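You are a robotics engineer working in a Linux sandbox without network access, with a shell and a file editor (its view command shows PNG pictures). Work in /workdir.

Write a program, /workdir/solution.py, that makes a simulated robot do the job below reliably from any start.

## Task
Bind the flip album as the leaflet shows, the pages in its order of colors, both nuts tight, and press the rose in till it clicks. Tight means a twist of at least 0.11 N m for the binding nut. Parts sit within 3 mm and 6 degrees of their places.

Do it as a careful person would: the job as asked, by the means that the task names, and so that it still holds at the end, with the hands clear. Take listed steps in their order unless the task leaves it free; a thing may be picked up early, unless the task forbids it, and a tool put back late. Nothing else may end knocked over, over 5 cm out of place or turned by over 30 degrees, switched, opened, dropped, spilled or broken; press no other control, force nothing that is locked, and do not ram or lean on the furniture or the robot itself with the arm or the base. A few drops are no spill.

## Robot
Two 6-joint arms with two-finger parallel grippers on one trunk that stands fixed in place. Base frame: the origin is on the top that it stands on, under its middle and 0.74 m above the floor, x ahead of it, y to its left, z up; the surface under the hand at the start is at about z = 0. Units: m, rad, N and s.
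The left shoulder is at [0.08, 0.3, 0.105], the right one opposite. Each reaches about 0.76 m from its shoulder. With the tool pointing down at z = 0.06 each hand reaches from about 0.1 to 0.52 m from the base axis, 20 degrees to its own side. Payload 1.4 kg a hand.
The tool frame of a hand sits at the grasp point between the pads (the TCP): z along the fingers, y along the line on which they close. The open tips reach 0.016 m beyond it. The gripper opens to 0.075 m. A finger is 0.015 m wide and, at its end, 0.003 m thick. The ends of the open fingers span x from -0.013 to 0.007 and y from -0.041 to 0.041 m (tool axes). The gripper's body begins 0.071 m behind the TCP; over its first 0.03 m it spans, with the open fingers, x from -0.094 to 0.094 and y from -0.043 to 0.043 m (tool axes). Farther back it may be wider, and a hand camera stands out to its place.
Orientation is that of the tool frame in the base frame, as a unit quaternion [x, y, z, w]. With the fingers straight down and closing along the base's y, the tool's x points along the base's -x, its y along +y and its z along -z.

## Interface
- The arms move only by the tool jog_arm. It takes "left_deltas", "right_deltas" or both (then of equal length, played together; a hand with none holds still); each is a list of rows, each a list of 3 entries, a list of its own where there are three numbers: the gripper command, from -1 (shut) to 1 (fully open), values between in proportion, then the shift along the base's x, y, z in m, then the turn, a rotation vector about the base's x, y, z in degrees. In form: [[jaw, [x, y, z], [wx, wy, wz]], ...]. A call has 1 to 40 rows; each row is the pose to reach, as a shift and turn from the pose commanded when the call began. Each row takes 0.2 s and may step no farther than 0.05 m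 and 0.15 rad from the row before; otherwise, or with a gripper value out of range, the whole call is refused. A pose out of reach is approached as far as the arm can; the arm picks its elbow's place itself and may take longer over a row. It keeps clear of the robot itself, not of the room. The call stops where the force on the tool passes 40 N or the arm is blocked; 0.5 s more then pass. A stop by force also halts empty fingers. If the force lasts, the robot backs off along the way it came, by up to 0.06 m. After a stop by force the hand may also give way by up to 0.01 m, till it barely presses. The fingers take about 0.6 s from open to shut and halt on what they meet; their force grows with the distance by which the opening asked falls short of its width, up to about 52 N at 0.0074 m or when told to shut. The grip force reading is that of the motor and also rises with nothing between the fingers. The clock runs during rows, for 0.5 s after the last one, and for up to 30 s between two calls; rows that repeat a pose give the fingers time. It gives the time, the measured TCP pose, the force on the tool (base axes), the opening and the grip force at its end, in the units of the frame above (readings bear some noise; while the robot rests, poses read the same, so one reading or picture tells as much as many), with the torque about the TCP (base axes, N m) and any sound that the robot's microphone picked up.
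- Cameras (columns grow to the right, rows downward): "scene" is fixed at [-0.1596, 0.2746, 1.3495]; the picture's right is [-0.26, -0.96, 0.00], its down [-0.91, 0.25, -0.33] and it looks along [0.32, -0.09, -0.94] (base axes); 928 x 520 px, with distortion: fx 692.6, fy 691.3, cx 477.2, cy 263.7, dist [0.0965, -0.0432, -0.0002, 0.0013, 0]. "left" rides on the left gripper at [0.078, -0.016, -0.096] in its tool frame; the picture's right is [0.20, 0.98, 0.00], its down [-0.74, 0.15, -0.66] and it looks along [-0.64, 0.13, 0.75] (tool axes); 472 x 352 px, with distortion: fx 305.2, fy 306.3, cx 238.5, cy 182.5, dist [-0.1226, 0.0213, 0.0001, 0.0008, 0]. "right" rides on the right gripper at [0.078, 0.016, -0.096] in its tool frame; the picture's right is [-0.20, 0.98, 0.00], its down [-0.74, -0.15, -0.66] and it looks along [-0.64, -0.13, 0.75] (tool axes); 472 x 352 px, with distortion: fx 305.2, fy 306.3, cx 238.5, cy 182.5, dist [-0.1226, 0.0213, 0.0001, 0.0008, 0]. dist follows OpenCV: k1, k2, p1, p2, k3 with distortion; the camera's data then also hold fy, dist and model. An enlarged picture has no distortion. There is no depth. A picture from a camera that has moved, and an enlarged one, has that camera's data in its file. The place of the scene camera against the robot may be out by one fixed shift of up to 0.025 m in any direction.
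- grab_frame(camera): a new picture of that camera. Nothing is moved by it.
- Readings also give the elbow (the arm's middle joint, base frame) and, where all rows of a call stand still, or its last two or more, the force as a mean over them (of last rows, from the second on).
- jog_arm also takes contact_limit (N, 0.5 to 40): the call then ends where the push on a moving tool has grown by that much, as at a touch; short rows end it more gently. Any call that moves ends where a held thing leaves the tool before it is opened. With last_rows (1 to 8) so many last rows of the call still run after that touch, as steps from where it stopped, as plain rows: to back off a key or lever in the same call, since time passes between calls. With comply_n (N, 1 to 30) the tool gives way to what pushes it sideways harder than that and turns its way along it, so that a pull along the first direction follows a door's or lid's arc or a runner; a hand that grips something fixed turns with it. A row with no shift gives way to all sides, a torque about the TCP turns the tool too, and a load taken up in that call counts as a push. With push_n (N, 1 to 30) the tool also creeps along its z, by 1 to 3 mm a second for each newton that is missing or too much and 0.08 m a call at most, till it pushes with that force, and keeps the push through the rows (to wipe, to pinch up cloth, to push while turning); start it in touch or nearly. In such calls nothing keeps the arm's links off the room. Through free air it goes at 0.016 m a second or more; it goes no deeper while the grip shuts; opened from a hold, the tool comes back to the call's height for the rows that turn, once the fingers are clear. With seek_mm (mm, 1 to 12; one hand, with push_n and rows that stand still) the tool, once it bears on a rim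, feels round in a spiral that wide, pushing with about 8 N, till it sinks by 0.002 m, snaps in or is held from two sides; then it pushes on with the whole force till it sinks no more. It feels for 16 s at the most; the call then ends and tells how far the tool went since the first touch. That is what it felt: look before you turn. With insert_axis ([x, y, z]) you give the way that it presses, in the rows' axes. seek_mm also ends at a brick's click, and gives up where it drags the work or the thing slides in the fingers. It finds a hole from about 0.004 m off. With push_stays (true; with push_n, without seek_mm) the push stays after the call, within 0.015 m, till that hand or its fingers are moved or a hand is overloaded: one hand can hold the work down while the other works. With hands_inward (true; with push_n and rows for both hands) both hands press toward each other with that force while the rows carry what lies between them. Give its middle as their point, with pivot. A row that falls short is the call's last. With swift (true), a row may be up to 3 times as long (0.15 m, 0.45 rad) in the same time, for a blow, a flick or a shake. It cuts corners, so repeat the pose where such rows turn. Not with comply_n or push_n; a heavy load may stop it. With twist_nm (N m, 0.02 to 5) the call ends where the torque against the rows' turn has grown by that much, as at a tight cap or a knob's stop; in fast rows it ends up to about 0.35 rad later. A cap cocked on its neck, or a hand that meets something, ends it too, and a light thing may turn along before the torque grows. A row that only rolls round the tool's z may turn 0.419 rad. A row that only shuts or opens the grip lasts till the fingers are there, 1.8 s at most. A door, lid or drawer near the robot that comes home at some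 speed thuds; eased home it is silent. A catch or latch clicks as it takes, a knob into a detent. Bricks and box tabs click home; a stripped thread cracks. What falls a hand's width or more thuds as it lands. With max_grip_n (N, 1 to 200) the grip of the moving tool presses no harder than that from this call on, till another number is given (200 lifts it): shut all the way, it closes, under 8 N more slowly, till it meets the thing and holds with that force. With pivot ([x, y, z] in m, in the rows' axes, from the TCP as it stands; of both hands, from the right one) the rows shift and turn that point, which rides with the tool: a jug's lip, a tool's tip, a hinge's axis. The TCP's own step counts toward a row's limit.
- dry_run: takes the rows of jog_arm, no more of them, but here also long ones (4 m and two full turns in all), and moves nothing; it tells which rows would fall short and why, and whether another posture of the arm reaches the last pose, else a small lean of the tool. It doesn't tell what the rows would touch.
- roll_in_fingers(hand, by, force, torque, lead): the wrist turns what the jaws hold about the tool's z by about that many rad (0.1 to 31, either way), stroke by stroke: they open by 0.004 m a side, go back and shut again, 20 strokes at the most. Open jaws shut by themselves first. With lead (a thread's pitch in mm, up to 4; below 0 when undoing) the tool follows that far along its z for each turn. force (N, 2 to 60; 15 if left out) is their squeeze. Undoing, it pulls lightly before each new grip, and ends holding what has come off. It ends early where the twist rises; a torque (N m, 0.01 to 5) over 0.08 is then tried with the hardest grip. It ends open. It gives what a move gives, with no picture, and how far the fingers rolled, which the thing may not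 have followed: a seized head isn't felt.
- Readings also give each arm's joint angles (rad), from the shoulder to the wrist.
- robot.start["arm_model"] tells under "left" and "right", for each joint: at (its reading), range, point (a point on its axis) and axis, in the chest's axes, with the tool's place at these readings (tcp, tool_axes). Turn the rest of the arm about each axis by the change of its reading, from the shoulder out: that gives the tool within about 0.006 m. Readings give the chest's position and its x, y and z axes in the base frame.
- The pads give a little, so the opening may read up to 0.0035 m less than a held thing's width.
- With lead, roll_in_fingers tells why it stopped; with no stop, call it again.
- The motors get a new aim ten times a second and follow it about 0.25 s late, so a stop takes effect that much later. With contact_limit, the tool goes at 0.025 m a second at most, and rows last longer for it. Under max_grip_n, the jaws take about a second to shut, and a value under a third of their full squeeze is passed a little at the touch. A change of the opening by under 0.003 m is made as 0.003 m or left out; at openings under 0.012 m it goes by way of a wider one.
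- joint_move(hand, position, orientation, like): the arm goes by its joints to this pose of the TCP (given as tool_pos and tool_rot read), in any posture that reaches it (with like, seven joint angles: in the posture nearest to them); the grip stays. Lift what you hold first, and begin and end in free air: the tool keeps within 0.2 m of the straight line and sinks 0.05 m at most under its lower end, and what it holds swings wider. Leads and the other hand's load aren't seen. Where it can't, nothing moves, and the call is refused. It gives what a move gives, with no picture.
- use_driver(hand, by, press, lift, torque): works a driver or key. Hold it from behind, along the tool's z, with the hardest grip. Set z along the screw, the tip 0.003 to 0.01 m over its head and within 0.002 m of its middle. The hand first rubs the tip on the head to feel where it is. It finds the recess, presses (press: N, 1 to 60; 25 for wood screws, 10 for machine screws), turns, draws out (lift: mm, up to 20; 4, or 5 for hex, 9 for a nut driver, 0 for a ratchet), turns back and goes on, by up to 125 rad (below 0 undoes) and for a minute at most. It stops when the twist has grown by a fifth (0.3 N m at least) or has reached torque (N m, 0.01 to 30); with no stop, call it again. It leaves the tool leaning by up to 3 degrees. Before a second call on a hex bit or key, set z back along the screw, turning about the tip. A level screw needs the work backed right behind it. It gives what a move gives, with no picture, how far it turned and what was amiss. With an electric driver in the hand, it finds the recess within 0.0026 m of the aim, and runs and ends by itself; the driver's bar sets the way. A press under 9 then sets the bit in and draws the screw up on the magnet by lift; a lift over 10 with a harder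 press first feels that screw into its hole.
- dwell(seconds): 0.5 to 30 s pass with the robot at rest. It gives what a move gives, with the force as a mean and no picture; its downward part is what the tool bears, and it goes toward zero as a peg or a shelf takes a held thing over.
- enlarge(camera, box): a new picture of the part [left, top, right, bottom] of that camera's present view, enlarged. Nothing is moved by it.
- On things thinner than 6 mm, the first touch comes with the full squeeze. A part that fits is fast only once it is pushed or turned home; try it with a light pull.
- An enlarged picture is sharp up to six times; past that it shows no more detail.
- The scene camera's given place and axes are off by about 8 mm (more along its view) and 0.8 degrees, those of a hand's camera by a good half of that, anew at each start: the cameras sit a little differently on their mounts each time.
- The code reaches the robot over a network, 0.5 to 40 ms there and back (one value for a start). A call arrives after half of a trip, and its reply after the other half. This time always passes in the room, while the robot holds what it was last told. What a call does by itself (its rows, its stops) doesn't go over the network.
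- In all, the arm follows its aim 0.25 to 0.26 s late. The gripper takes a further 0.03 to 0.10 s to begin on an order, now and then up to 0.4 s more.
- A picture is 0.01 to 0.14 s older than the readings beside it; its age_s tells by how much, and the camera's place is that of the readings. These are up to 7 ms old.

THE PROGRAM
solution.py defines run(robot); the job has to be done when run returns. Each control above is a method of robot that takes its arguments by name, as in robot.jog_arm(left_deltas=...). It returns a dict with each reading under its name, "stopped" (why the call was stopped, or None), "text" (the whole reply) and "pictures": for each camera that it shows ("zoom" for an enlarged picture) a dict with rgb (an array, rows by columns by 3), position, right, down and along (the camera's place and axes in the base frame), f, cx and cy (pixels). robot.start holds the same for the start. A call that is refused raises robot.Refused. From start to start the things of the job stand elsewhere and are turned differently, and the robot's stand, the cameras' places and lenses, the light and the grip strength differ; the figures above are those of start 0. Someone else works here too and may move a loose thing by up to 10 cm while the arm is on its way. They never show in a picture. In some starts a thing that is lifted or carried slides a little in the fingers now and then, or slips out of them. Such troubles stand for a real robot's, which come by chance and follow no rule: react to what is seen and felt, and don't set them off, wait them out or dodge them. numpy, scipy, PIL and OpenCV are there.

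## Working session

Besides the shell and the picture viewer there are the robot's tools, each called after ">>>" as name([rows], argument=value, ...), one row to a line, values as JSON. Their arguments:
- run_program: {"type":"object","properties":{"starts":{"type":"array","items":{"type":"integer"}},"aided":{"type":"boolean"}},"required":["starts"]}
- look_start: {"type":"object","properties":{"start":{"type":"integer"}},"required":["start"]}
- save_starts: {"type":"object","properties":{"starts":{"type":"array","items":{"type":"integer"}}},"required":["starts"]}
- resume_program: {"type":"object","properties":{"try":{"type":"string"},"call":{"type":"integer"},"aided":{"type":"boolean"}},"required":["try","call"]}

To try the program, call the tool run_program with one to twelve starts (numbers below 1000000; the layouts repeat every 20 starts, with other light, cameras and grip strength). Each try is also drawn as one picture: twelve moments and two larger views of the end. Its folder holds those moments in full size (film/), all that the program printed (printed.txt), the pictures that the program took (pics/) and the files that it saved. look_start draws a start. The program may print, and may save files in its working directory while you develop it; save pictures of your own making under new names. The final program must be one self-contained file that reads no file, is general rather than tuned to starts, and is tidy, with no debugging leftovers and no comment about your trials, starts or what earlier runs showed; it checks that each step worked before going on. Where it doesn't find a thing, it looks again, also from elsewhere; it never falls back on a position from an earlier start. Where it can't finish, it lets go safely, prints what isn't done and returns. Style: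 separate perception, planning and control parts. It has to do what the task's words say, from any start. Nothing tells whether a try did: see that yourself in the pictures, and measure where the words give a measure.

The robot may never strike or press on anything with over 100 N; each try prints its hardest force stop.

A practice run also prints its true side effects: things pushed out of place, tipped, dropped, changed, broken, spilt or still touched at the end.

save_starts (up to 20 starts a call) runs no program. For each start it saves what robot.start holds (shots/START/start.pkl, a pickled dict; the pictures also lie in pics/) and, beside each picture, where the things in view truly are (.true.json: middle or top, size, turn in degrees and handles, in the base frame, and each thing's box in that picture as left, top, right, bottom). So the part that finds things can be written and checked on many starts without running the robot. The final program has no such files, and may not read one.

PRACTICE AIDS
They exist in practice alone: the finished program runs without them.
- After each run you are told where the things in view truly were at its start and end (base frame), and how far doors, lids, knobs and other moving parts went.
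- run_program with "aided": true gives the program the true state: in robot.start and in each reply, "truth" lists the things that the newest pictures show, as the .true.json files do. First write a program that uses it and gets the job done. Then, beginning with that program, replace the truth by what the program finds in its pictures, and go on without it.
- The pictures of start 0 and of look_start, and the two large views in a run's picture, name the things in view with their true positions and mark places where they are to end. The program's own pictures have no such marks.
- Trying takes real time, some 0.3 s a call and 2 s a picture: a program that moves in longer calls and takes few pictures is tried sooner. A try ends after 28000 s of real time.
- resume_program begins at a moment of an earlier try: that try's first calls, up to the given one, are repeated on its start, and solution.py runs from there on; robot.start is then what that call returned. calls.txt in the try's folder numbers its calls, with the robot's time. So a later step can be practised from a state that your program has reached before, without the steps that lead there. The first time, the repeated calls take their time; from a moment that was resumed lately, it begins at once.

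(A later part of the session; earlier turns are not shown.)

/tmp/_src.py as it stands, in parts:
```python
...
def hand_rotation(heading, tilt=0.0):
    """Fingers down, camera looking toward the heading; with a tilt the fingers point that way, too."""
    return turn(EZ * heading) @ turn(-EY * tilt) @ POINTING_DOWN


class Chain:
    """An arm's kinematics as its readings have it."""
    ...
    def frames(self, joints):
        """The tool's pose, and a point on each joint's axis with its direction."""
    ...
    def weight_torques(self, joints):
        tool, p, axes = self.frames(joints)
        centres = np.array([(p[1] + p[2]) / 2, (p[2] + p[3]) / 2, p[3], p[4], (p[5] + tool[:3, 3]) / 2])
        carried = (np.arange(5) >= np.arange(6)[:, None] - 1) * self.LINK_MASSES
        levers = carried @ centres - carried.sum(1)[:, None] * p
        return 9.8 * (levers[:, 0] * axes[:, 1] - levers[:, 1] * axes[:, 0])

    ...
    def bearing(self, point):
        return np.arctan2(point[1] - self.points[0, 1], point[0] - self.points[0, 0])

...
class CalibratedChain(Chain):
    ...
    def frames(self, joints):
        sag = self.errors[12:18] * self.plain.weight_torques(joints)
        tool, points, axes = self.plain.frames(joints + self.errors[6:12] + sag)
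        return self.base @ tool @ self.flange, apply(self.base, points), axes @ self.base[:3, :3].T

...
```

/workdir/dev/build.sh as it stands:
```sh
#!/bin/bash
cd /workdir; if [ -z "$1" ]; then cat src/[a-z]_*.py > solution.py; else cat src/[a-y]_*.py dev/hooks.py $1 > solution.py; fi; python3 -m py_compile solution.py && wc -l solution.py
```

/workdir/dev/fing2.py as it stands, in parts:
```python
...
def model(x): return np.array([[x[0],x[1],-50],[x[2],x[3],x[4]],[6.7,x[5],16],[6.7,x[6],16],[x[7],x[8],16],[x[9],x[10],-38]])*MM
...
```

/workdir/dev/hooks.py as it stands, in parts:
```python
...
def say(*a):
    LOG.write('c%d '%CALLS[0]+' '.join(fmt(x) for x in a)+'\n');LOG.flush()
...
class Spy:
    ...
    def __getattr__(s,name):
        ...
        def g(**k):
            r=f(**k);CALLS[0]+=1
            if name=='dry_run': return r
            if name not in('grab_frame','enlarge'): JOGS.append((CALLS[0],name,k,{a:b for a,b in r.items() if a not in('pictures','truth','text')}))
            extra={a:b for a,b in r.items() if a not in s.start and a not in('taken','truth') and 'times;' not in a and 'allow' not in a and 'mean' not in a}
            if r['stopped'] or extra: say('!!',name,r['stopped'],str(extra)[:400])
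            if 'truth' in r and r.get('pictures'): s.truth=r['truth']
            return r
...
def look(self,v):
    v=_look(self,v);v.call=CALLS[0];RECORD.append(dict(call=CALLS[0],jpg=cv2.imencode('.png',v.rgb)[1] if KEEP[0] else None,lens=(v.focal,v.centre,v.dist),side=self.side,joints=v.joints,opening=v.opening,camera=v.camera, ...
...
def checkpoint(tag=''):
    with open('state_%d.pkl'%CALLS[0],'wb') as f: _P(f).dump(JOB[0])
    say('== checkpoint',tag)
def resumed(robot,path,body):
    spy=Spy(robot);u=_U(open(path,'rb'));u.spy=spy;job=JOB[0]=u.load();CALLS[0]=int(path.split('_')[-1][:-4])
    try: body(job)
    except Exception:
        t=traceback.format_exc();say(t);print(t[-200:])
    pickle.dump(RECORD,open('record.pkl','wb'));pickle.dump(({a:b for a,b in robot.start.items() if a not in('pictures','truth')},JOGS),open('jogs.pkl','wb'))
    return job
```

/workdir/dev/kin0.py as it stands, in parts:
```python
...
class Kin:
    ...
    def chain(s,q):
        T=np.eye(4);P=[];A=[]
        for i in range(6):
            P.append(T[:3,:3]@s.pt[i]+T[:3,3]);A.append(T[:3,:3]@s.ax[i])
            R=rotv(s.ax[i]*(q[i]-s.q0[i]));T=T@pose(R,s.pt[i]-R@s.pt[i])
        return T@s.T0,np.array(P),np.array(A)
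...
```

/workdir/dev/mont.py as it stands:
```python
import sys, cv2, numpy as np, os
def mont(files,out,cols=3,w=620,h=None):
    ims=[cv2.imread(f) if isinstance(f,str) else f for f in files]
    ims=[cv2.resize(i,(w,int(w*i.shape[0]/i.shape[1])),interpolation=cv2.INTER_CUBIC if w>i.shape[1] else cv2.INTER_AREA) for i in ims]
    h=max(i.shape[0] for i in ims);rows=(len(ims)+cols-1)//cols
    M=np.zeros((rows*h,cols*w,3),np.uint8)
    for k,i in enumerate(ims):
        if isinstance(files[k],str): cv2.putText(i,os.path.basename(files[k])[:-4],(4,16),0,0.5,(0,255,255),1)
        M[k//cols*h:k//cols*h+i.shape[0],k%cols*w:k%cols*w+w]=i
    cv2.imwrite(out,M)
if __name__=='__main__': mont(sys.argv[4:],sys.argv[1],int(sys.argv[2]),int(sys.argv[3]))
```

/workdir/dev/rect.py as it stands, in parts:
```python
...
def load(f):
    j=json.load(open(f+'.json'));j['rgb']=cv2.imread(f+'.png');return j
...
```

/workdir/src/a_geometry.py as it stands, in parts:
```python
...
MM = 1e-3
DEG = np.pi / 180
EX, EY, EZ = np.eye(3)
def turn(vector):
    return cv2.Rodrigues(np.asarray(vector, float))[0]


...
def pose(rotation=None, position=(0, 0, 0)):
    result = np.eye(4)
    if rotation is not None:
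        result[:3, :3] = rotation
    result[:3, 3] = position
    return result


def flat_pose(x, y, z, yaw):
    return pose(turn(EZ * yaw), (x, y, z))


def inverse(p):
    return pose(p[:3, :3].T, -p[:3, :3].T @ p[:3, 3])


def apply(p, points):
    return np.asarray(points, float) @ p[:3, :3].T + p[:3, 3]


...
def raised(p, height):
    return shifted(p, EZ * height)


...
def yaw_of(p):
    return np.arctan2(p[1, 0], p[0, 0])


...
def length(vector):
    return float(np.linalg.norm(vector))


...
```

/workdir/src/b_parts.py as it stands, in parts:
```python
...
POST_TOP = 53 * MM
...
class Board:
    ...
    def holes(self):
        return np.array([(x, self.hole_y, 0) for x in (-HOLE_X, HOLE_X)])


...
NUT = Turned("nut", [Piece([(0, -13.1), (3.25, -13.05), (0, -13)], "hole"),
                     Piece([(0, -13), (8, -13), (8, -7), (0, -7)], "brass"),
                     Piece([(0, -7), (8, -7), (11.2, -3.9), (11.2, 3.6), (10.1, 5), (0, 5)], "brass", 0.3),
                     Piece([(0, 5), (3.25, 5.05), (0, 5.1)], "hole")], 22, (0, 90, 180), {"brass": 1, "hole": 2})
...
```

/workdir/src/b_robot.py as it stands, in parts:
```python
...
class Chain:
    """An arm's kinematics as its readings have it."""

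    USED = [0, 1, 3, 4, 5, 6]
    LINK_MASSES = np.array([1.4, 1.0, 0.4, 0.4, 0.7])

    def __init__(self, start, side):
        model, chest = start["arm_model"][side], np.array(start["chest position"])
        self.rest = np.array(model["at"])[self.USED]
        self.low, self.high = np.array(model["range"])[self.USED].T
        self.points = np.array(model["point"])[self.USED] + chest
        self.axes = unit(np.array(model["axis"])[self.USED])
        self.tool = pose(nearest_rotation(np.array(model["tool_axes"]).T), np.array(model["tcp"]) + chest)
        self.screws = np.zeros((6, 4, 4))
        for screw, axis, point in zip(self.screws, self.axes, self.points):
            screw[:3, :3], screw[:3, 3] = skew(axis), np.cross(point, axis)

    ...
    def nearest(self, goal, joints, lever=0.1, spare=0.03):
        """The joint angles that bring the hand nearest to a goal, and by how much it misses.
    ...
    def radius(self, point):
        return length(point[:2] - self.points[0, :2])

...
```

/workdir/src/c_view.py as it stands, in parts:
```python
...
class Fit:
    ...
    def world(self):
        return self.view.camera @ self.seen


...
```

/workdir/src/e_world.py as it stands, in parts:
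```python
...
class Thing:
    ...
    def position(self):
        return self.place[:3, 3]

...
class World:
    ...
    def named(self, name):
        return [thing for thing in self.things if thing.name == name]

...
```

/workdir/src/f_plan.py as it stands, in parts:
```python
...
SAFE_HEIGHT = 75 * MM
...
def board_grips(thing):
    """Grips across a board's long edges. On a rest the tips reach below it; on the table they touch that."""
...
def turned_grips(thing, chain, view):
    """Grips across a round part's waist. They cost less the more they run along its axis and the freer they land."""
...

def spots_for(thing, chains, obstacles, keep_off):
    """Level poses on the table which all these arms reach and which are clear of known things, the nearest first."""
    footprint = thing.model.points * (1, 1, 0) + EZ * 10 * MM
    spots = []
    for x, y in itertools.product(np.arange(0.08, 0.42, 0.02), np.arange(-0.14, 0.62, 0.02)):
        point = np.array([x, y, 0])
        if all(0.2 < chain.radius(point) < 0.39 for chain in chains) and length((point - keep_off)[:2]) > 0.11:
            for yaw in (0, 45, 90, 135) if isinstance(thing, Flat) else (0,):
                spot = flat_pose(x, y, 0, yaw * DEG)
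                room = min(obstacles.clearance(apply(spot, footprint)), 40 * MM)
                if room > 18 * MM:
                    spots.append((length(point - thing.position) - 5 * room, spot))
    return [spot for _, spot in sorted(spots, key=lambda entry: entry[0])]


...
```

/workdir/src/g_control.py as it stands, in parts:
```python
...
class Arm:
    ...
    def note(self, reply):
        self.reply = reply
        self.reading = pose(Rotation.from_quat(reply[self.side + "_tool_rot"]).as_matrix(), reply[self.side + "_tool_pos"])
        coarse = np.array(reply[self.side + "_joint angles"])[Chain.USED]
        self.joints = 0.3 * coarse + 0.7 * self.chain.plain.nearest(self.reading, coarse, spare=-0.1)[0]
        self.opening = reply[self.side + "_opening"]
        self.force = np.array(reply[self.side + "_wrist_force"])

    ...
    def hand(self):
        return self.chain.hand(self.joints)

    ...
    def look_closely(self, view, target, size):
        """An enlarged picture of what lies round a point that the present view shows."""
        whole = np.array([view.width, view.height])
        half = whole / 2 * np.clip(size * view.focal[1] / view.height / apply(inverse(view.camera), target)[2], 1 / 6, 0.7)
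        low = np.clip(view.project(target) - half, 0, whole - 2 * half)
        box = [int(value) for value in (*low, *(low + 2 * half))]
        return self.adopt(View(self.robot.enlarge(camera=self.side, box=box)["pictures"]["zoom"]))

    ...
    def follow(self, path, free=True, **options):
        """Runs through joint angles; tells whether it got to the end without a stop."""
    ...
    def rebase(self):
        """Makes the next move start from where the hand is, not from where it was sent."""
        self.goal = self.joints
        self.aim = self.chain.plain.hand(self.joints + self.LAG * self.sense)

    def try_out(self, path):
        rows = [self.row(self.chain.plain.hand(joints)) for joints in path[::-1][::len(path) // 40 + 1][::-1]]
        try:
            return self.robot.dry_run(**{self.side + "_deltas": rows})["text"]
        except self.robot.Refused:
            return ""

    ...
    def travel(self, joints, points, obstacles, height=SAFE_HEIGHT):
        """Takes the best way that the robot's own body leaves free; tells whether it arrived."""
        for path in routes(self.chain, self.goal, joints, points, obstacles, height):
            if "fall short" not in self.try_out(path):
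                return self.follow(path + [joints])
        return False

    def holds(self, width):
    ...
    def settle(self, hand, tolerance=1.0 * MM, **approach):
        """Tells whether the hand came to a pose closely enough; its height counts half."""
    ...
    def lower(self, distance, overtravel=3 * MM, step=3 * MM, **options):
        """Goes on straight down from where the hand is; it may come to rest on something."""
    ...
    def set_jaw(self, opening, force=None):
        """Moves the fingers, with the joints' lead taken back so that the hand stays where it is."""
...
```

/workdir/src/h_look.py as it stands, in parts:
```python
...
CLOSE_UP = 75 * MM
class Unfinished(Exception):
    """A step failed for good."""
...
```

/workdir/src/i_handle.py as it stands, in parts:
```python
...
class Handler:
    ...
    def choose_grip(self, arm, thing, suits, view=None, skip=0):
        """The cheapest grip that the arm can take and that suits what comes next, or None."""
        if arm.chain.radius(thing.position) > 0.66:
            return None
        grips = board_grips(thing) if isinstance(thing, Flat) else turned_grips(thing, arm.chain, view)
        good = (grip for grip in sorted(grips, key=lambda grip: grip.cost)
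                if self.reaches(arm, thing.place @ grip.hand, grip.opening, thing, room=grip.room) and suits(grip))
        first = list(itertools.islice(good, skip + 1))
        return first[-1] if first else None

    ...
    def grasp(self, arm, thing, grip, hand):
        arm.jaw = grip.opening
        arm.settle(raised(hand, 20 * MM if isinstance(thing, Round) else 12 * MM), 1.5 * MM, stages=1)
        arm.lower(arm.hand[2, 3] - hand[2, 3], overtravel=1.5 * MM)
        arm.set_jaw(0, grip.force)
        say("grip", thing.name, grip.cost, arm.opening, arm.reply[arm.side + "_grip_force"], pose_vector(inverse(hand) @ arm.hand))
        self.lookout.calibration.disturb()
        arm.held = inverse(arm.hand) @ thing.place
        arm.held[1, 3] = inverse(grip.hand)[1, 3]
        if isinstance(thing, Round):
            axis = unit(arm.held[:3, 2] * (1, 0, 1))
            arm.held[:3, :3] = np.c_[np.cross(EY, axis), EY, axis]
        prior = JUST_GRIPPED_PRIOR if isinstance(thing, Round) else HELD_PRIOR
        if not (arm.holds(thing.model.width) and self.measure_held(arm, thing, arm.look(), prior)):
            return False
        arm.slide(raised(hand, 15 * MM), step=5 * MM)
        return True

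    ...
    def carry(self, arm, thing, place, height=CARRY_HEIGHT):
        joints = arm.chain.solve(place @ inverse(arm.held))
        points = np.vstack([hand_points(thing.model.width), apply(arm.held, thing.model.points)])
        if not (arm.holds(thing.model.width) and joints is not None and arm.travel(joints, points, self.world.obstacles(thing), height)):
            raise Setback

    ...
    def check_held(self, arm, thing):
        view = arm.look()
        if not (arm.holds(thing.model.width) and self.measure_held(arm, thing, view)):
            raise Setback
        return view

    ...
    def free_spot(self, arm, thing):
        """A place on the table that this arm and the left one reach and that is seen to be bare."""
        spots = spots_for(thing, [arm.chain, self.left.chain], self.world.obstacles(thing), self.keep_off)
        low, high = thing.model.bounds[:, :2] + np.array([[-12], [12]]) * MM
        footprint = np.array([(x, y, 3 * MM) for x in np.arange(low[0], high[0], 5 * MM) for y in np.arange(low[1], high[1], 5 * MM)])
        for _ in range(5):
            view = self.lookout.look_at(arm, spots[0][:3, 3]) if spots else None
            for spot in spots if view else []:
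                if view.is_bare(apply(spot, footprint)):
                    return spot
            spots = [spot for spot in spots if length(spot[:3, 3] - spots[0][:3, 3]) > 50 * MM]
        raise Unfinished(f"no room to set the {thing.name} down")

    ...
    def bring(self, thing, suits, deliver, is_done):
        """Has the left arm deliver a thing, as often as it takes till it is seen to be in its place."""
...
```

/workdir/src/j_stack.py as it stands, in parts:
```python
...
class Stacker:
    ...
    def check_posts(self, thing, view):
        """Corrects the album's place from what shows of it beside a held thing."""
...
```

```bash
cd /workdir && sed -i "s/            if name=='dry_run': return r/            if name=='dry_run':\n                if 'every row is in reach' not in r['text']: say('   dry',r['text'][:330].replace('\\\\n',' '))\n                return r/" dev/hooks.py && grep -n "dry_run" -A3 dev/hooks.py | head; grep '!!' runs/025_start12/log.txt | cut -c1-420; python3 - <<'E'
import pickle,numpy as np
np.set_printoptions(suppress=True,precision=3,linewidth=200)
st,J=pickle.load(open('/workdir/runs/025_start12/jogs.pkl','rb'))
print(st['arm_model']['left']['range'])
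for c,n,k,r in J:
    if 799<=c<=815: print(c,n,len(list(k.values())[0]),r['left_joint angles'],r['left_tool_pos'])
E
sed -n '718,830p' runs/025_start12/calls.txt | awk '{print $4}' | uniq -c | tail -12
```

```text
18:            if name=='dry_run':
19-                if 'every row is in reach' not in r['text']: say('   dry',r['text'][:330].replace('\n',' '))
20-                return r
21-            if name not in('grab_frame','enlarge'): JOGS.append((CALLS[0],name,k,{a:b for a,b in r.items() if a not in('pictures','truth','text')}))
c806 !! jog_arm None {'left hand out of reach, approached as far as the arm can': 'row 1 (row 1: joint 4 at its end (1 is at the shoulder); short by 0.005 m and 0.035 rad)'}
c811 !! jog_arm None {'left hand out of reach, approached as far as the arm can': 'row 2 (row 2: joint 4 at its end (1 is at the shoulder); short by 0.005 m and 0.017 rad)'}
[[-2.58309, 3.01942], [-1.53589, 2.05949], [0.0, 0.0], [0.03491, 3.05433], [-1.53589, 1.53589], [0.03491, 3.10669], [-2.05949, 2.05949]]
800 jog_arm 30 [0.895, 0.972, 0.0, 0.585, 1.461, 1.52, 1.222] [0.3317, -0.1189, 0.0794]
803 jog_arm 3 [0.887, 1.044, 0.0, 0.515, 1.443, 1.511, 1.216] [0.3427, -0.1276, 0.0638]
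804 jog_arm 2 [0.888, 1.058, 0.0, 0.539, 1.457, 1.517, 1.222] [0.3377, -0.1217, 0.0499]
805 jog_arm 3 [0.885, 1.04, 0.0, 0.559, 1.463, 1.517, 1.215] [0.3367, -0.1171, 0.0533]
806 jog_arm 2 [0.885, 1.04, 0.0, 0.559, 1.463, 1.517, 1.215] [0.3366, -0.1171, 0.0532]
807 jog_arm 8 [0.887, 0.99, 0.0, 0.691, 1.414, 1.515, 1.215] [0.3286, -0.109, 0.0441]
808 jog_arm 1 [0.887, 0.981, 0.0, 0.709, 1.401, 1.515, 1.216] [0.3281, -0.109, 0.0442]
809 jog_arm 4 [0.887, 0.976, 0.0, 0.712, 1.466, 1.517, 1.218] [0.3182, -0.0968, 0.0464]
810 jog_arm 4 [0.888, 0.97, 0.0, 0.726, 1.489, 1.518, 1.218] [0.3132, -0.0909, 0.046]
811 jog_arm 3 [0.888, 0.962, 0.0, 0.742, 1.491, 1.518, 1.218] [0.3111, -0.0882, 0.0467]
812 jog_arm 2 [0.887, 0.929, 0.0, 0.752, 1.492, 1.517, 1.22] [0.3113, -0.0873, 0.0589]
      1 dry_run
      1 jog_arm
      1 dry_run
      1 jog_arm
      1 grab_frame
      1 enlarge
      1 dry_run
      1 jog_arm
      1 grab_frame
      1 enlarge
     10 jog_arm
     18 dry_run
```

```bash
cd /workdir && cut -c1-520 runs/022_start58/log.txt | grep -i "short" | awk '!s[substr($0,40,60)]++' | head -8; cat dev/e8.py
```

```text
def body(job):
    rng=np.random.default_rng(1);out=[]
    for arm,n in ((job.left,900),(job.right,300)):
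        k=0
        while k<n:
            if arm is job.left:
                P=np.array([.144,.35,.022]) if k<400 else arm.chain.around(rng.uniform(.08,.24),rng.uniform(-1.6,1.6),rng.uniform(.02,.16))
            else: P=np.array([rng.uniform(-.02,.18),rng.uniform(-.16,.05),rng.uniform(.02,.12)])
            head,tilt,lean=rng.uniform(-180,180),rng.uniform(-65,65),rng.uniform(-45,45)*(rng.random()<.5)
            hand=pose(hand_rotation(arm.chain.bearing(P)+head*DEG,tilt*DEG)@turn(EX*lean*DEG),P)
            j=arm.chain.plain.solve(hand)
            if j is None or lowest(hand,hand_points(.036))<0: continue
            k+=1
            r=arm.robot.dry_run(**{arm.side+'_deltas':[arm.row(hand)]})
            out.append((arm.side,P,head,tilt,lean,hand,j,r['text']))
    pickle.dump(out,open('probe.pkl','wb'))
def run(robot):
    guarded(robot,body)
```

```bash
cd /workdir && python3 - <<'E'
import pickle,re,collections
L=pickle.load(open('runs/022_start58/probe.pkl','rb'))
C=collections.Counter(re.sub(r'[-\d.]+','#',t[-1]) for t in L)
for k,v in C.most_common(12): print(v,k[:600].replace('\n',' | '));print()
E
```

```text
532 every row is in reach

274 left hand would fall short: row # (row #: the arm would meet the robot's body; short by # m and # rad; no clear posture reaches the last pose from here)

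238 left hand would fall short: row # (row #: the arm would meet the robot's body; short by # m and # rad; no clear posture reaches the last pose from here; it does with the tool turned by [#, #, #] rad about the base axes)

57 right hand would fall short: row # (row #: the arm would meet the robot's body; short by # m and # rad; no clear posture reaches the last pose from here; it does with the tool turned by [#, #, #] rad about the base axes)

45 right hand would fall short: row # (row #: the arm would meet the robot's body; short by # m and # rad; no clear posture reaches the last pose from here)

14 right hand would fall short: row # (row #: joint # at its end (# is at the shoulder); short by # m and # rad; another posture of the arm reaches the last pose)

11 left hand would fall short: row # (row #: the arm would meet the robot's body; short by # m and # rad; another posture of the arm reaches the last pose)

11 left hand would fall short: row # (row #: joint # at its end (# is at the shoulder); short by # m and # rad; another posture of the arm reaches the last pose)

11 right hand would fall short: row # (row #: joint # at its end (# is at the shoulder); short by # m and # rad; no clear posture reaches the last pose from here; it does with the tool turned by [#, #, #] rad about the base axes)

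4 right hand would fall short: row # (row #: the arm would meet the robot's body; short by # m and # rad; another posture of the arm reaches the last pose)

2 left hand would fall short: row # (row #: joint # at its end (# is at the shoulder); short by # m and # rad; no clear posture reaches the last pose from here; it does with the tool turned by [#, #, #] rad about the base axes)

1 left hand would fall short: row # (row #: joint # at its end (# is at the shoulder); short by # m and # rad; no clear posture reaches the last pose from here)
```

```bash
cd /workdir && python3 - <<'E'
def sub(f,a,b):
    s=open('src/'+f).read();assert a in s,(f,a);open('src/'+f,'w').write(s.replace(a,b))
sub('b_robot.py','''        self.low, self.high = np.array(model["range"])[self.USED].T
''','''        self.low, self.high = np.array(model["range"])[self.USED].T
        self.high = self.high - self.SAG_RESERVE
''')
sub('b_robot.py','''    LINK_MASSES =''','''    SAG_RESERVE = np.array([0, 0, 0, 0.045, 0, 0])
    LINK_MASSES =''')
sub('g_control.py','''self.chain.plain.nearest(self.reading, coarse, spare=-0.1)''','''self.chain.plain.nearest(self.reading, coarse, spare=-0.2)''')
sub('g_control.py','''            if "fall short" not in self.try_out(path):
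                return self.follow(path + [joints])
        return False
''','''            if "robot's body" not in self.try_out(path):
                return self.follow(path + [joints])
        return False
''')
sub('f_plan.py','''def spots_for(thing, chains, obstacles, keep_off):
    """Level poses on the table which all these arms reach and which are clear of known things, the nearest first."""''','''def spots_for(thing, giver, taker, obstacles, keep_off):
    """Level poses on the table, clear of known things, for one arm to put a thing and one to take it; the best first."""''')
sub('f_plan.py','''        if all(0.2 < chain.radius(point) < 0.39 for chain in chains) and length((point - keep_off)[:2]) > 0.11:''','''        strain = max(giver.radius(point) - 0.38, 0) + max(0.24 - length(point), 0)
        if giver.radius(point) > 0.2 and 0.2 < taker.radius(point) < 0.42 and strain < 0.11 and length((point - keep_off)[:2]) > 0.11:''')
sub('f_plan.py','''spots.append((length(point - thing.position) - 5 * room, spot))''','''spots.append((length(point - thing.position) / 2 + 3 * strain - 5 * room, spot))''')
sub('i_handle.py','''spots_for(thing, [arm.chain, self.left.chain], self.world''','''spots_for(thing, arm.chain, self.left.chain, self.world''')
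sub('i_handle.py','''        grips = board_grips(thing) if isinstance(thing, Flat) else turned_grips(thing, arm.chain, view)
''','''        grips, lift = (board_grips(thing), 15 * MM) if isinstance(thing, Flat) else (turned_grips(thing, arm.chain, view), 30 * MM)
''')
sub('i_handle.py','''grip.opening, thing, room=grip.room) and suits(grip))''','''grip.opening, thing, lift=lift, room=grip.room) and suits(grip))''')
sub('i_handle.py','''        arm.settle(raised(hand, 20 * MM if isinstance(thing, Round) else 12 * MM), 1.5 * MM, stages=1)
''','''        if not arm.settle(raised(hand, 20 * MM if isinstance(thing, Round) else 12 * MM), 1.5 * MM, stages=1):
            return False
''')
E
cat > dev/n1.py <<'E'
def body(job):
    for a in job.arms:
        for c in (a.chain,a.chain.plain): c.high=c.high-c.SAG_RESERVE
    st=job.stacker;h=st.handler;arm=st.arm;album=st.album
    nut=max(job.lookout.world.named('nut'),key=lambda t:t.position[1])
    def suits(grip): return grip.pitch<4*DEG
    def deliver(grip):
        st.grip=grip;st.nut=nut
        checkpoint('nut held')
        raise Unfinished('stop')
    h.bring(nut,suits,deliver,lambda:True)
def run(robot): resumed(robot,'/workdir/runs/024_start12/state_718.pkl',body)
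E
dev/build.sh dev/n1.py
```

```text
2137 solution.py
```

>>> resume_program(try="024_start12", call=718, aided=true)

```text
start 12: the program ran to its end; ended at 888 s after 50 calls; force stops 0; side effects: album nut1 is still touched; picture: runs/026_start12/film.png
truly, at the start (base frame, m): back cover middle [0.278, 0.164, 0.033], turned -72.0 degrees; spacer strip middle [0.443, 0.248, 0.017], turned -1.0 degrees; album page middle [0.342, -0.025, 0.019], turned -91.0 degrees; spacer strip middle [0.442, 0.205, 0.017], turned -1.0 degrees; album page middle [0.264, 0.347, 0.019], turned -91.0 degrees; spacer strip middle [0.441, 0.162, 0.017], turned -1.0 degrees; album page middle [0.428, -0.027, 0.019], turned -91.0 degrees; spacer strip middle [0.44, 0.119, 0.017], turned -1.0 degrees; album page middle [0.436, 0.343, 0.019], turned -91.0 degrees; spacer strip middle [0.439, 0.076, 0.017], turned -1.0 degrees; album page middle [0.256, -0.023, 0.017], turned -91.0 degrees; front cover middle [0.35, 0.349, 0.017], turned -91.0 degrees; binding nut middle [0.313, -0.169, 0.015], turned -33.0 degrees; binding nut middle [0.207, -0.183, 0.015], turned -75.0 degrees; paper rose middle [0.336, 0.432, 0.016], turned -133.0 degrees; page rest middle [0.35, 0.349, 0.011], turned -91.0 degrees
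truly, at the end (base frame, m): back cover middle [0.277, 0.167, 0.033], turned -123.0 degrees; album page middle [0.275, 0.163, 0.017], turned -123.0 degrees; spacer strip middle [0.294, 0.156, 0.019], turned -123.0 degrees; album page middle [0.275, 0.163, 0.024], turned -123.0 degrees; spacer strip middle [0.294, 0.156, 0.026], turned -123.0 degrees; album page middle [0.275, 0.163, 0.031], turned -123.0 degrees; spacer strip middle [0.294, 0.156, 0.033], turned -123.0 degrees; album page middle [0.275, 0.163, 0.038], turned -123.0 degrees; spacer strip middle [0.294, 0.156, 0.04], turned -123.0 degrees; album page middle [0.275, 0.163, 0.043], turned -123.0 degrees; front cover middle [0.277, 0.166, 0.047], turned -123.0 degrees; binding nut middle [0.22, 0.055, 0.03], turned -90.0 degrees; binding nut middle [0.207, -0.183, 0.015], turned -75.0 degrees; paper rose middle [0.371, 0.486, 0.016], turned 56.0 degrees; page rest middle [0.342, -0.021, 0.011], turned -91.0 degrees; spacer rest middle [0.441, 0.171, 0.011], turned -91.0 degrees
ambda: deliver(grip), lambda: self.put(arm, thing, origin, grip)):
                         ~~~~~~~^^^^^^
  File "solution.py", line 2135, in deliver
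    raise Unfinished('stop')
sol.Unfinished: stop
```

```bash
cd /workdir && cut -c1-220 runs/026_start12/log.txt | head -40
```

```text
c728 close nut 0.9785 53 0.7469 [0.2939 -0.1721 0.0186] 0.4117 5.487
c732 grip nut 0 0.0215 11.3 (1.8 -0.4 -0.7 | 0.0 0.1 0.1)
c734 held 0.9487 40 (-0.1 -0.1 -0.0 | 0.2 0.5 -0.0)
c735 rearrange nut right [0.2 0.06 0.0131] 0 0
c739 held 0.8974 38 (-0.3 0.1 0.4 | -0.0 -0.0 -0.0)
c750 close nut 0.7056 42 0.8355 [0.1997 0.0625 0.0123] 4.16 -1.249
c756 close nut 0.9778 52 0.7629 [0.2021 0.0561 0.0188] 0.3528 5.747
c760 close nut 0.9659 51 0.7796 [0.202 0.0559 0.0183] 0.5838 5.152
c765 grip nut 0 0.0215 10.6 (0.6 1.0 0.1 | 0.1 0.3 -0.1)
c767 held 1 40 (-0.0 0.4 0.2 | 0.2 0.3 0.0)
c768 == checkpoint nut held
c768 Traceback (most recent call last):
  File "solution.py", line 2121, in resumed
    try: body(job)
         ~~~~^^^^^
  File "solution.py", line 2136, in body
    h.bring(nut,suits,deliver,lambda:True)
    ~~~~~~~^^^^^^^^^^^^^^^^^^^^^^^^^^^^^^^
  File "solution.py", line 1871, in bring
    if not self.attempt(self.left, thing, suits, deliver):
           ~~~~~~~~~~~~^^^^^^^^^^^^^^^^^^^^^^^^^^^^^^^^^^
  File "solution.py", line 1820, in attempt
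    step()
    ~~~~^^
  File "solution.py", line 1818, in <lambda>
    for step in (lambda: deliver(grip), lambda: self.put(arm, thing, origin, grip)):
                         ~~~~~~~^^^^^^
  File "solution.py", line 2135, in deliver
    raise Unfinished('stop')
sol.Unfinished: stop
```

```bash
cd /workdir && head -2 runs/026_start12/calls.txt; tail -2 runs/026_start12/calls.txt; cat > dev/n2.py <<'E'
def truth(r,names=('binding nut','back cover')):
    return [(t['name'],t['centre'],t['yaw'],t['tilt']) for t in r.truth if t['name'] in names]
def body(job):
    st=job.stacker;h=st.handler;arm=st.arm;album=st.album;nut=st.nut;rb=arm.robot
    hole=album.model.holes()[0]
    def over(z,roll=0):
        p=apply(album.place,hole+EZ*(z-NUT.foot))
        rot=hand_rotation(arm.chain.bearing(p)+roll)@arm.held[:3,:3]
        return flat_pose(*p,yaw_of(rot))
    h.carry(arm,nut,over(POST_TOP+20*MM),SAFE_HEIGHT)
    v=h.check_held(arm,nut);st.check_posts(nut,v);say(truth(rb))
    arm.settle(over(POST_TOP+3*MM)@inverse(arm.held),0.6*MM,stages=1)
    off=lambda:(apply(inverse(album.place)@arm.hand@arm.held,EZ*NUT.foot)-hole-EZ*POST_TOP)*1e3
    say('hover',off(),arm.force)
    arm.lower(off()[2]*MM+4*MM,overtravel=2*MM,step=2*MM)
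    say('in',off(),arm.force)
    v=h.check_held(arm,nut);st.check_posts(nut,v);say('in',off(),truth(rb))
    checkpoint('on post')
    for i in range(2):
        r=rb.roll_in_fingers(hand='left',by=6.3,force=12,lead=1.0);arm.note(r);say(r['text']);say('rolled',off())
        v=arm.look();arm.look_closely(v,(arm.hand@arm.held)[:3,3],CLOSE_UP);say(truth(rb))
def run(robot): resumed(robot,'/workdir/runs/026_start12/state_768.pkl',body)
E
dev/build.sh dev/n2.py
```

```text
1 0.1 s dry_run
2 1.6 s jog_arm
767 886.8 s enlarge
768 888.2 s jog_arm
2147 solution.py
```

>>> resume_program(try="026_start12", call=768, aided=true)

```text
start 12: the program ran to its end; ended at 969 s after 19 calls; force stops 0; side effects: album nut1 is still touched; picture: runs/027_start12/film.png
truly, at the start (base frame, m): back cover middle [0.278, 0.164, 0.033], turned -72.0 degrees; spacer strip middle [0.443, 0.248, 0.017], turned -1.0 degrees; album page middle [0.342, -0.025, 0.019], turned -91.0 degrees; spacer strip middle [0.442, 0.205, 0.017], turned -1.0 degrees; album page middle [0.264, 0.347, 0.019], turned -91.0 degrees; spacer strip middle [0.441, 0.162, 0.017], turned -1.0 degrees; album page middle [0.428, -0.027, 0.019], turned -91.0 degrees; spacer strip middle [0.44, 0.119, 0.017], turned -1.0 degrees; album page middle [0.436, 0.343, 0.019], turned -91.0 degrees; spacer strip middle [0.439, 0.076, 0.017], turned -1.0 degrees; album page middle [0.256, -0.023, 0.017], turned -91.0 degrees; front cover middle [0.35, 0.349, 0.017], turned -91.0 degrees; binding nut middle [0.313, -0.169, 0.015], turned -33.0 degrees; binding nut middle [0.207, -0.183, 0.015], turned -75.0 degrees; paper rose middle [0.336, 0.432, 0.016], turned -133.0 degrees; page rest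 middle [0.35, 0.349, 0.011], turned -91.0 degrees
truly, at the end (base frame, m): back cover middle [0.281, 0.165, 0.033], turned -126.0 degrees; spacer strip middle [0.297, 0.153, 0.012], turned -126.0 degrees; album page middle [0.278, 0.162, 0.017], turned -126.0 degrees; spacer strip middle [0.297, 0.154, 0.019], turned -126.0 degrees; album page middle [0.278, 0.161, 0.024], turned -126.0 degrees; spacer strip middle [0.297, 0.153, 0.026], turned -126.0 degrees; album page middle [0.279, 0.161, 0.031], turned -126.0 degrees; spacer strip middle [0.297, 0.154, 0.033], turned -126.0 degrees; album page middle [0.278, 0.161, 0.038], turned -126.0 degrees; spacer strip middle [0.297, 0.154, 0.04], turned -126.0 degrees; album page middle [0.279, 0.161, 0.043], turned -126.0 degrees; front cover middle [0.281, 0.165, 0.047], turned -126.0 degrees; binding nut middle [0.323, 0.19, 0.062], turned -155.0 degrees; binding nut middle [0.207, -0.183, 0.015], turned -75.0 degrees; spacer rest middle [0.441, 0.171, 0.011], turned -91.0 degrees; page rest middle [0.35, 0.349, 0.011], turned -91.0 degrees
```

```bash
cd /workdir && cut -c1-330 runs/027_start12/log.txt | grep -v "^right\|^chest"
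```

```text
c772 held 0.9091 36 (-0.1 -0.0 0.1 | -0.2 0.2 -0.0)
c772 posts 0.8141 152 (0.3 0.1 -0.1 | -0.0 -0.0 0.1)
c772 [('back cover', [0.277, 0.167, 0.033], -123.0, 0), ('binding nut', [0.317, 0.195, 0.086], -55.0, 0), ('binding nut', [0.207, -0.183, 0.015], -75.0, 0)]
c778 hover [-0.2 1.6 6.6] [0.9 0.5 2.2]
c779 in [-0.3 1.2 -5.3] [1 0.4 1.9]
c781 held 0.7063 30 (3.5 0.6 -4.2 | 0.2 -3.3 -0.0)
c781 posts 0.8013 126 (0.2 0.7 -0.4 | -0.0 0.0 -0.2)
c781 in [-1.9 4.5 -9.1] [('back cover', [0.278, 0.167, 0.033], -123.0, 0), ('binding nut', [0.319, 0.194, 0.063], -54.0, 0), ('binding nut', [0.207, -0.183, 0.015], -75.0, 0)]
c781 == checkpoint on post
c782 !! roll_in_fingers the arm has no room for the strokes {'fingers rolled': 1.798, 'strokes': 5}
c782 time: 936.1
left_tool_pos: [0.3154, 0.1846, 0.0708]
left_tool_rot: [0.964, 0.266, 0.0, 0.021]
left_wrist_force: [1.6, -0.2, 1.3]
left_wrist_torque: [-0.1, 0.09, 0.02]
left_opening: 0.0215
left_grip_force: 15.1
left_joint angles: [0.548, -0.059, 0.0, 2.098, 1.072, 1.543, -2.053]
left_elbow: [0.064, 0.2979, 0.3689]
fingers rolled: 1.798
strokes: 5
stopped: the arm has no room for the strokes
c782 rolled [8.8 0.1 -12.5]
c784 [('back cover', [0.28, 0.166, 0.033], -125.0, 0), ('binding nut', [0.322, 0.192, 0.062], -154.0, 0), ('binding nut', [0.207, -0.183, 0.015], -75.0, 0)]
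c785 !! roll_in_fingers the arm has no room for the strokes {'fingers rolled': 0.052, 'strokes': 3}
c785 time: 968.7
left_tool_pos: [0.3144, 0.1817, 0.0685]
left_tool_rot: [0.966, 0.259, 0.001, 0.012]
left_wrist_force: [3.2, -0.6, 0.0]
left_wrist_torque: [-0.03, 0.02, -0.02]
left_opening: 0.0215
left_grip_force: 10.7
left_joint angles: [0.565, -0.045, 0.0, 2.096, 1.072, 1.555, -2.053]
left_elbow: [0.0671, 0.2959, 0.3689]
fingers rolled: 0.052
strokes: 3
stopped: the arm has no room for the strokes
c785 rolled [11.1 0.6 -14.8]
c787 [('back cover', [0.281, 0.165, 0.033], -126.0, 0), ('binding nut', [0.323, 0.19, 0.062], -155.0, 0), ('binding nut', [0.207, -0.183, 0.015], -75.0, 0)]
```

```bash
cd /workdir && cat > dev/n2.py <<'E'
def truth(r,names=('binding nut','back cover')):
    return [(t['name'][:4],t['centre'],t['yaw'],t['tilt'],t['foot_top_z'][0]) for t in r.truth if t['name'] in names and t['centre'][1]>0]
def rolled(arm,hand,point,angle,drop=0,step=0.13):
    n=int(abs(angle)/step)+1;path=[arm.goal]
    for i in range(1,n+1):
        R=turn(-EZ*angle*i/n)
        path.append(arm.chain.nearest(pose(R@hand[:3,:3],point+R@(hand[:3,3]-point)-EZ*drop*i/n),path[-1],spare=0.015)[0])
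    return path[1:]
def body(job):
    st=job.stacker;h=st.handler;arm=st.arm;album=st.album;nut=st.nut;rb=arm.robot
    hole=album.model.holes()[0]
    def over(z,roll=1.8):
        p=apply(album.place,hole+EZ*(z-NUT.foot))
        rot=hand_rotation(arm.chain.bearing(p)+roll)@arm.held[:3,:3]
        return flat_pose(*p,yaw_of(rot))
    h.carry(arm,nut,over(POST_TOP+20*MM),SAFE_HEIGHT)
    v=h.check_held(arm,nut);st.check_posts(nut,v);say(truth(rb),arm.joints)
    say([t for t in rb.truth if t['name']=='binding nut'])
    arm.settle(over(POST_TOP+3*MM)@inverse(arm.held),0.6*MM,stages=1)
    off=lambda:(apply(inverse(album.place)@arm.hand@arm.held,EZ*NUT.foot)-hole-EZ*POST_TOP)*1e3
    say('hover',off(),arm.force)
    arm.lower(off()[2]*MM+7*MM,overtravel=1*MM,step=2*MM)
    say('in',off(),arm.force);arm.look();say(truth(rb))
    checkpoint('on post')
    tq=lambda:arm.reply['left_wrist_torque']
    for i in range(9):
        arm.rebase();p=(arm.hand@arm.held)[:3,3]
        ang=arm.joints[5]+1.9
        ok=arm.follow(rolled(arm,arm.hand,p,ang,ang/6.28*MM),free=False,twist_nm=0.15)
        say('rolled',ok,ang,off(),arm.force,tq(),arm.joints[5]);arm.look();say('    ',truth(rb))
        if not ok: break
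        p=(arm.hand@arm.held)[:3,3];H=arm.hand
        arm.set_jaw(0.038)
        arm.follow(rolled(arm,H,p,arm.joints[5]-1.9))
        say('   back',((arm.hand@arm.held)[:3,3]-p)*1e3,tq())
        arm.set_jaw(0,14);arm.look();say('    ',truth(rb),arm.opening)
    checkpoint('end')
def run(robot): resumed(robot,'/workdir/runs/026_start12/state_768.pkl',body)
E
dev/build.sh dev/n2.py
```

```text
2163 solution.py
```

>>> resume_program(try="026_start12", call=768, aided=true)

```text
start 12: the program ran to its end; ended at 1059 s after 67 calls; force stops 0; side effects: album nut1 is still touched; picture: runs/028_start12/film.png
truly, at the start (base frame, m): back cover middle [0.278, 0.164, 0.033], turned -72.0 degrees; spacer strip middle [0.443, 0.248, 0.017], turned -1.0 degrees; album page middle [0.342, -0.025, 0.019], turned -91.0 degrees; spacer strip middle [0.442, 0.205, 0.017], turned -1.0 degrees; album page middle [0.264, 0.347, 0.019], turned -91.0 degrees; spacer strip middle [0.441, 0.162, 0.017], turned -1.0 degrees; album page middle [0.428, -0.027, 0.019], turned -91.0 degrees; spacer strip middle [0.44, 0.119, 0.017], turned -1.0 degrees; album page middle [0.436, 0.343, 0.019], turned -91.0 degrees; spacer strip middle [0.439, 0.076, 0.017], turned -1.0 degrees; album page middle [0.256, -0.023, 0.017], turned -91.0 degrees; front cover middle [0.35, 0.349, 0.017], turned -91.0 degrees; binding nut middle [0.313, -0.169, 0.015], turned -33.0 degrees; binding nut middle [0.207, -0.183, 0.015], turned -75.0 degrees; paper rose middle [0.336, 0.432, 0.016], turned -133.0 degrees; page rest middle [0.35, 0.349, 0.011], turned -91.0 degrees
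truly, at the end (base frame, m): back cover middle [0.298, 0.222, 0.033], turned 175.0 degrees; spacer strip middle [0.296, 0.203, 0.012], turned 174.0 degrees; album page middle [0.293, 0.223, 0.017], turned 175.0 degrees; spacer strip middle [0.296, 0.203, 0.019], turned 175.0 degrees; album page middle [0.293, 0.222, 0.024], turned 175.0 degrees; spacer strip middle [0.296, 0.203, 0.026], turned 175.0 degrees; album page middle [0.293, 0.222, 0.031], turned 175.0 degrees; spacer strip middle [0.296, 0.203, 0.033], turned 175.0 degrees; album page middle [0.293, 0.222, 0.038], turned 175.0 degrees; spacer strip middle [0.296, 0.203, 0.04], turned 175.0 degrees; album page middle [0.294, 0.223, 0.043], turned 175.0 degrees; front cover middle [0.297, 0.222, 0.047], turned 175.0 degrees; binding nut middle [0.341, 0.198, 0.059], turned 54.0 degrees; binding nut middle [0.207, -0.183, 0.015], turned -75.0 degrees; paper rose middle [0.371, 0.486, 0.016], turned 56.0 degrees; spacer rest middle [0.441, 0.171, 0.011], turned -91.0 degrees
```

```bash
cd /workdir && cut -c1-400 runs/028_start12/log.txt
```

```text
c772 held 0.7357 28 (-0.1 -0.0 0.1 | -0.2 0.3 0.0)
c772 posts 0.8976 144 (0.7 -1.2 -0.3 | 0.0 0.0 -0.0)
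c772 [('back', [0.277, 0.167, 0.033], -123.0, 0, 0.006), ('bind', [0.318, 0.191, 0.088], 49.0, 1, 0.079)] [0.2 -0 1.9 1.2 1.5 1.6]
c772 [{'name': 'binding nut', 'centre': [0.318, 0.191, 0.088], 'size': [0.022, 0.022, 0.018], 'yaw': 49.0, 'tilt': 1, 'foot_top_z': [0.079, 0.097]}, {'name': 'binding nut', 'centre': [0.207, -0.183, 0.015], 'size': [0.022, 0.022, 0.018], 'yaw': -75.0, 'tilt': 0, 'foot_top_z': [0.006, 0.024]}]
c778 hover [-0.1 1 6.6] [-0.1 0.8 1.8]
c780 in [0.1 0.9 -5.7] [1.9 0 6.2]
c781 [('back', [0.278, 0.167, 0.033], -123.0, 0, 0.006), ('bind', [0.319, 0.194, 0.062], 49.0, 0, 0.053)]
c781 == checkpoint on post
c782 rolled True 3.539 [0.3 2 -6.2] [2.6 -1.8 2.7] [-0.08, 0.04, 0.1] -1.581
c783      [('back', [0.278, 0.167, 0.033], -123.0, 0, 0.006), ('bind', [0.319, 0.194, 0.062], -153.0, 0, 0.053)]
c785    back [0.8 1.7 -2.9] [-0.03, 0.05, -0.08]
c787      [('back', [0.278, 0.167, 0.033], -123.0, 0, 0.006), ('bind', [0.319, 0.193, 0.062], -153.0, 0, 0.053)] 0.0211
c788 rolled True 3.467 [0.4 2.3 -9.9] [3 -1.8 1.8] [-0.08, -0.02, 0.07] -1.57
c789      [('back', [0.278, 0.167, 0.033], -124.0, 0, 0.006), ('bind', [0.319, 0.194, 0.062], 10.0, 0, 0.053)]
c791    back [1.7 1.9 -1.5] [-0.07, 0.03, -0.06]
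c793      [('back', [0.279, 0.167, 0.033], -125.0, 0, 0.006), ('bind', [0.321, 0.193, 0.062], 9.0, 0, 0.053)] 0.0211
c794 rolled True 3.491 [0.8 3.6 -11.9] [1 -0.8 0] [-0.12, -0.08, 0.07] -1.592
c795      [('back', [0.279, 0.167, 0.033], -125.0, 0, 0.006), ('bind', [0.321, 0.193, 0.061], 168.0, 0, 0.052)]
c797    back [-0.3 -0.1 -1.1] [-0.02, -0.04, -0.08]
c799      [('back', [0.279, 0.167, 0.033], -125.0, 0, 0.006), ('bind', [0.322, 0.192, 0.061], 168.0, 0, 0.052)] 0.0215
c800 rolled True 3.508 [-0.8 4.2 -13.7] [3.2 -0.6 0.8] [-0.09, -0.04, 0.07] -1.613
c801      [('back', [0.277, 0.174, 0.033], -133.0, 1, 0.006), ('bind', [0.322, 0.193, 0.061], -32.0, 1, 0.052)]
c803    back [2.6 0.9 1.1] [0.03, 0.06, -0.07]
c805      [('back', [0.278, 0.173, 0.033], -134.0, 0, 0.006), ('bind', [0.324, 0.192, 0.061], -33.0, 0, 0.052)] 0.0211
c806 rolled True 3.509 [-5.6 1.8 -12.9] [6.3 -2.1 1.2] [0.01, -0.03, 0.1] -1.618
c807      [('back', [0.276, 0.215, 0.034], -173.0, 3, 0.006), ('bind', [0.323, 0.199, 0.061], 129.0, 3, 0.051)]
c809    back [3.8 1.1 1] [-0.02, -0.02, -0.08]
c811      [('back', [0.279, 0.215, 0.033], -173.0, 0, 0.006), ('bind', [0.326, 0.2, 0.06], 129.0, 0, 0.051)] 0.0218
c812 rolled True 3.492 [-12.1 3.1 -12.7] [6.1 -0.4 1.8] [-0.02, 0.02, 0.08] -1.599
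c813      [('back', [0.285, 0.227, 0.033], 175.0, 1, 0.006), ('bind', [0.328, 0.202, 0.06], -71.0, 1, 0.051)]
c815    back [3.8 0.8 1.2] [0.01, -0.04, -0.06]
c817      [('back', [0.288, 0.226, 0.033], 175.0, 0, 0.006), ('bind', [0.331, 0.202, 0.06], -71.0, 0, 0.051)] 0.0222
c818 rolled True 3.475 [-12.2 5.5 -12.2] [2.6 -1.6 2.5] [-0.11, -0.11, 0.05] -1.585
c819      [('back', [0.288, 0.226, 0.033], 175.0, 0, 0.006), ('bind', [0.331, 0.202, 0.06], 92.0, 0, 0.051)]
c821    back [5.1 2.4 1.4] [0.07, -0.09, -0.06]
c823      [('back', [0.291, 0.225, 0.033], 176.0, 0, 0.006), ('bind', [0.334, 0.201, 0.06], 93.0, 0, 0.051)] 0.0218
c824 rolled True 3.489 [-11.4 8.9 -11.2] [2.3 -2.9 2.8] [-0.08, -0.03, 0.07] -1.599
c825      [('back', [0.291, 0.224, 0.033], 176.0, 0, 0.006), ('bind', [0.334, 0.201, 0.059], -106.0, 0, 0.05)]
c827    back [4.2 0.3 0.9] [-0.01, -0.06, -0.09]
c829      [('back', [0.294, 0.223, 0.033], 176.0, 0, 0.006), ('bind', [0.337, 0.2, 0.059], -105.0, 0, 0.05)] 0.0222
c830 rolled True 3.529 [-14.1 13 -10.8] [6.7 -1.2 1.5] [-0.1, 0.04, 0.04] -1.634
c831      [('back', [0.296, 0.223, 0.033], 174.0, 1, 0.006), ('bind', [0.339, 0.198, 0.059], 53.0, 1, 0.05)]
c833    back [2.6 -0.9 0.8] [0.05, 0.03, -0.04]
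c835      [('back', [0.298, 0.222, 0.033], 175.0, 0, 0.006), ('bind', [0.341, 0.198, 0.059], 54.0, 0, 0.05)] 0.0222
c835 == checkpoint end
```

```bash
cd /workdir && cat > dev/an9.py <<'E'
from load import *
for run in sys.argv[1:]:
    st,J=pickle.load(open(run+'/jogs.pkl','rb'))
    for side in('left',):
        ch=Chain(st,side);ch.high=ch.high+ch.SAG_RESERVE
        P=lambda r:pose(Rotation.from_quat(r[side+'_tool_rot']).as_matrix(),r[side+'_tool_pos'])
        cmd=P(st);D=[];T=[];Q=[];G=[]
        for c,n,k,r in J:
            if side+'_deltas' not in k: continue
            row=k[side+'_deltas'][-1];cmd=pose(turn(np.array(row[2])*DEG)@cmd[:3,:3],cmd[:3,3]+row[1])
            if r['stopped']: print('stop at',c);break
            q0=np.array(r[side+'_joint angles'])[Chain.USED];q=ch.nearest(P(r),q0,spare=-.2)[0];qc=ch.nearest(cmd,q,spare=-.2)[0]
            H,p,a=ch.frames(q);Jm=np.c_[np.cross(a,H[:3,3]-p),a]
            T.append(Jm@np.r_[r[side+'_wrist_force'],r[side+'_wrist_torque']]);D.append(qc-q);G.append(ch.weight_torques(q))
        D,T,G=map(np.array,(D,T,G));print(run,len(D))
        for j in range(6):
            A=np.c_[T[:,j],G[:,j],np.ones(len(D))];x=np.linalg.lstsq(A,D[:,j],rcond=None)[0];res=D[:,j]-A@x
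            print(j,'corr %.2f'%np.corrcoef(D[:,j],T[:,j])[0,1],'sd D %.1f mrad sd T %.3f'%(D[:,j].std()*1e3,T[:,j].std()),'ratio %.1f'%(T[:,j].std()/D[:,j].std()),'fit',x*1e3,'res %.1f'%(res.std()*1e3),'pct D',np.percentile(D[:,j]*1e3,[5,25,50,75,95]))
E
python3 dev/an9.py runs/024_start12 runs/019_start3 runs/019_start7
```

```text
runs/024_start12 447
0 corr -0.32 sd D 4.1 mrad sd T 0.224 ratio 54.2 fit [-5.88  0.    1.99] res 3.9 pct D [-4.72 -0.08  2.35  4.67  9.05]
1 corr -0.43 sd D 10.0 mrad sd T 0.586 ratio 58.9 fit [-7.22  0.23  0.23] res 9.0 pct D [-15.45  -4.55   4.32  10.26  15.9 ]
2 corr -0.47 sd D 11.5 mrad sd T 0.896 ratio 77.8 fit [ -6.02 -18.94  93.86] res 9.9 pct D [-17.04  -5.13   2.62   8.27  16.1 ]
3 corr 0.09 sd D 9.0 mrad sd T 0.607 ratio 67.6 fit [ 1.58 14.17 -4.59] res 8.9 pct D [-13.92  -8.    -3.58   2.18  10.9 ]
4 corr 0.17 sd D 4.7 mrad sd T 0.136 ratio 28.8 fit [ 5.68 -7.17  3.7 ] res 4.6 pct D [-3.63  0.91  4.63  7.55 11.45]
5 corr -0.21 sd D 5.7 mrad sd T 0.090 ratio 15.7 fit [ -12.93 -128.65    3.91] res 5.5 pct D [-5.82  0.86  4.87  8.41 12.5 ]
runs/019_start3 89
0 corr -0.51 sd D 3.4 mrad sd T 0.194 ratio 57.9 fit [-8.85  0.    0.62] res 2.9 pct D [-6.47 -0.7   1.41  2.83  5.5 ]
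1 corr -0.32 sd D 9.7 mrad sd T 0.421 ratio 43.5 fit [-6.96  0.9  -5.25] res 8.9 pct D [-17.55  -5.8    3.42   7.92  12.69]
2 corr -0.62 sd D 8.7 mrad sd T 0.751 ratio 86.0 fit [-7.05 -7.67 41.28] res 6.8 pct D [-11.23   0.01   6.45  10.58  15.35]
3 corr -0.28 sd D 7.5 mrad sd T 0.481 ratio 64.2 fit [-4.52 10.98 -5.92] res 7.1 pct D [-15.06  -9.73  -5.78  -1.43   9.74]
4 corr 0.31 sd D 4.9 mrad sd T 0.118 ratio 24.2 fit [ 12.23 -17.67   1.07] res 4.3 pct D [-4.9  -1.65  2.69  6.74  9.54]
5 corr -0.26 sd D 5.1 mrad sd T 0.065 ratio 12.8 fit [-16.32 560.43   1.64] res 4.6 pct D [-7.14 -0.65  3.87  6.32  8.8 ]
runs/019_start7 116
0 corr -0.50 sd D 3.5 mrad sd T 0.208 ratio 60.4 fit [-8.3   0.    1.67] res 3.0 pct D [-5.42  0.46  2.58  3.9   7.15]
1 corr -0.52 sd D 8.9 mrad sd T 0.468 ratio 52.9 fit [-9.99  1.02 -4.8 ] res 7.1 pct D [-13.82  -3.46   3.75   9.25  12.98]
2 corr -0.72 sd D 8.1 mrad sd T 0.734 ratio 90.3 fit [-7.87 -6.87 35.3 ] res 5.5 pct D [-12.41  -1.66   5.77   8.72  11.47]
3 corr -0.10 sd D 6.5 mrad sd T 0.429 ratio 66.0 fit [-1.6   8.39 -3.58] res 6.4 pct D [-11.59  -6.14  -2.59   2.65   8.22]
4 corr 0.32 sd D 4.6 mrad sd T 0.139 ratio 30.2 fit [  8.48 -22.54   1.31] res 3.8 pct D [-3.37 -0.28  4.24  7.24 10.32]
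5 corr -0.19 sd D 5.1 mrad sd T 0.048 ratio 9.3 fit [-19.6   76.18   2.07] res 5.0 pct D [-5.85  0.68  3.26  6.11 10.31]
```

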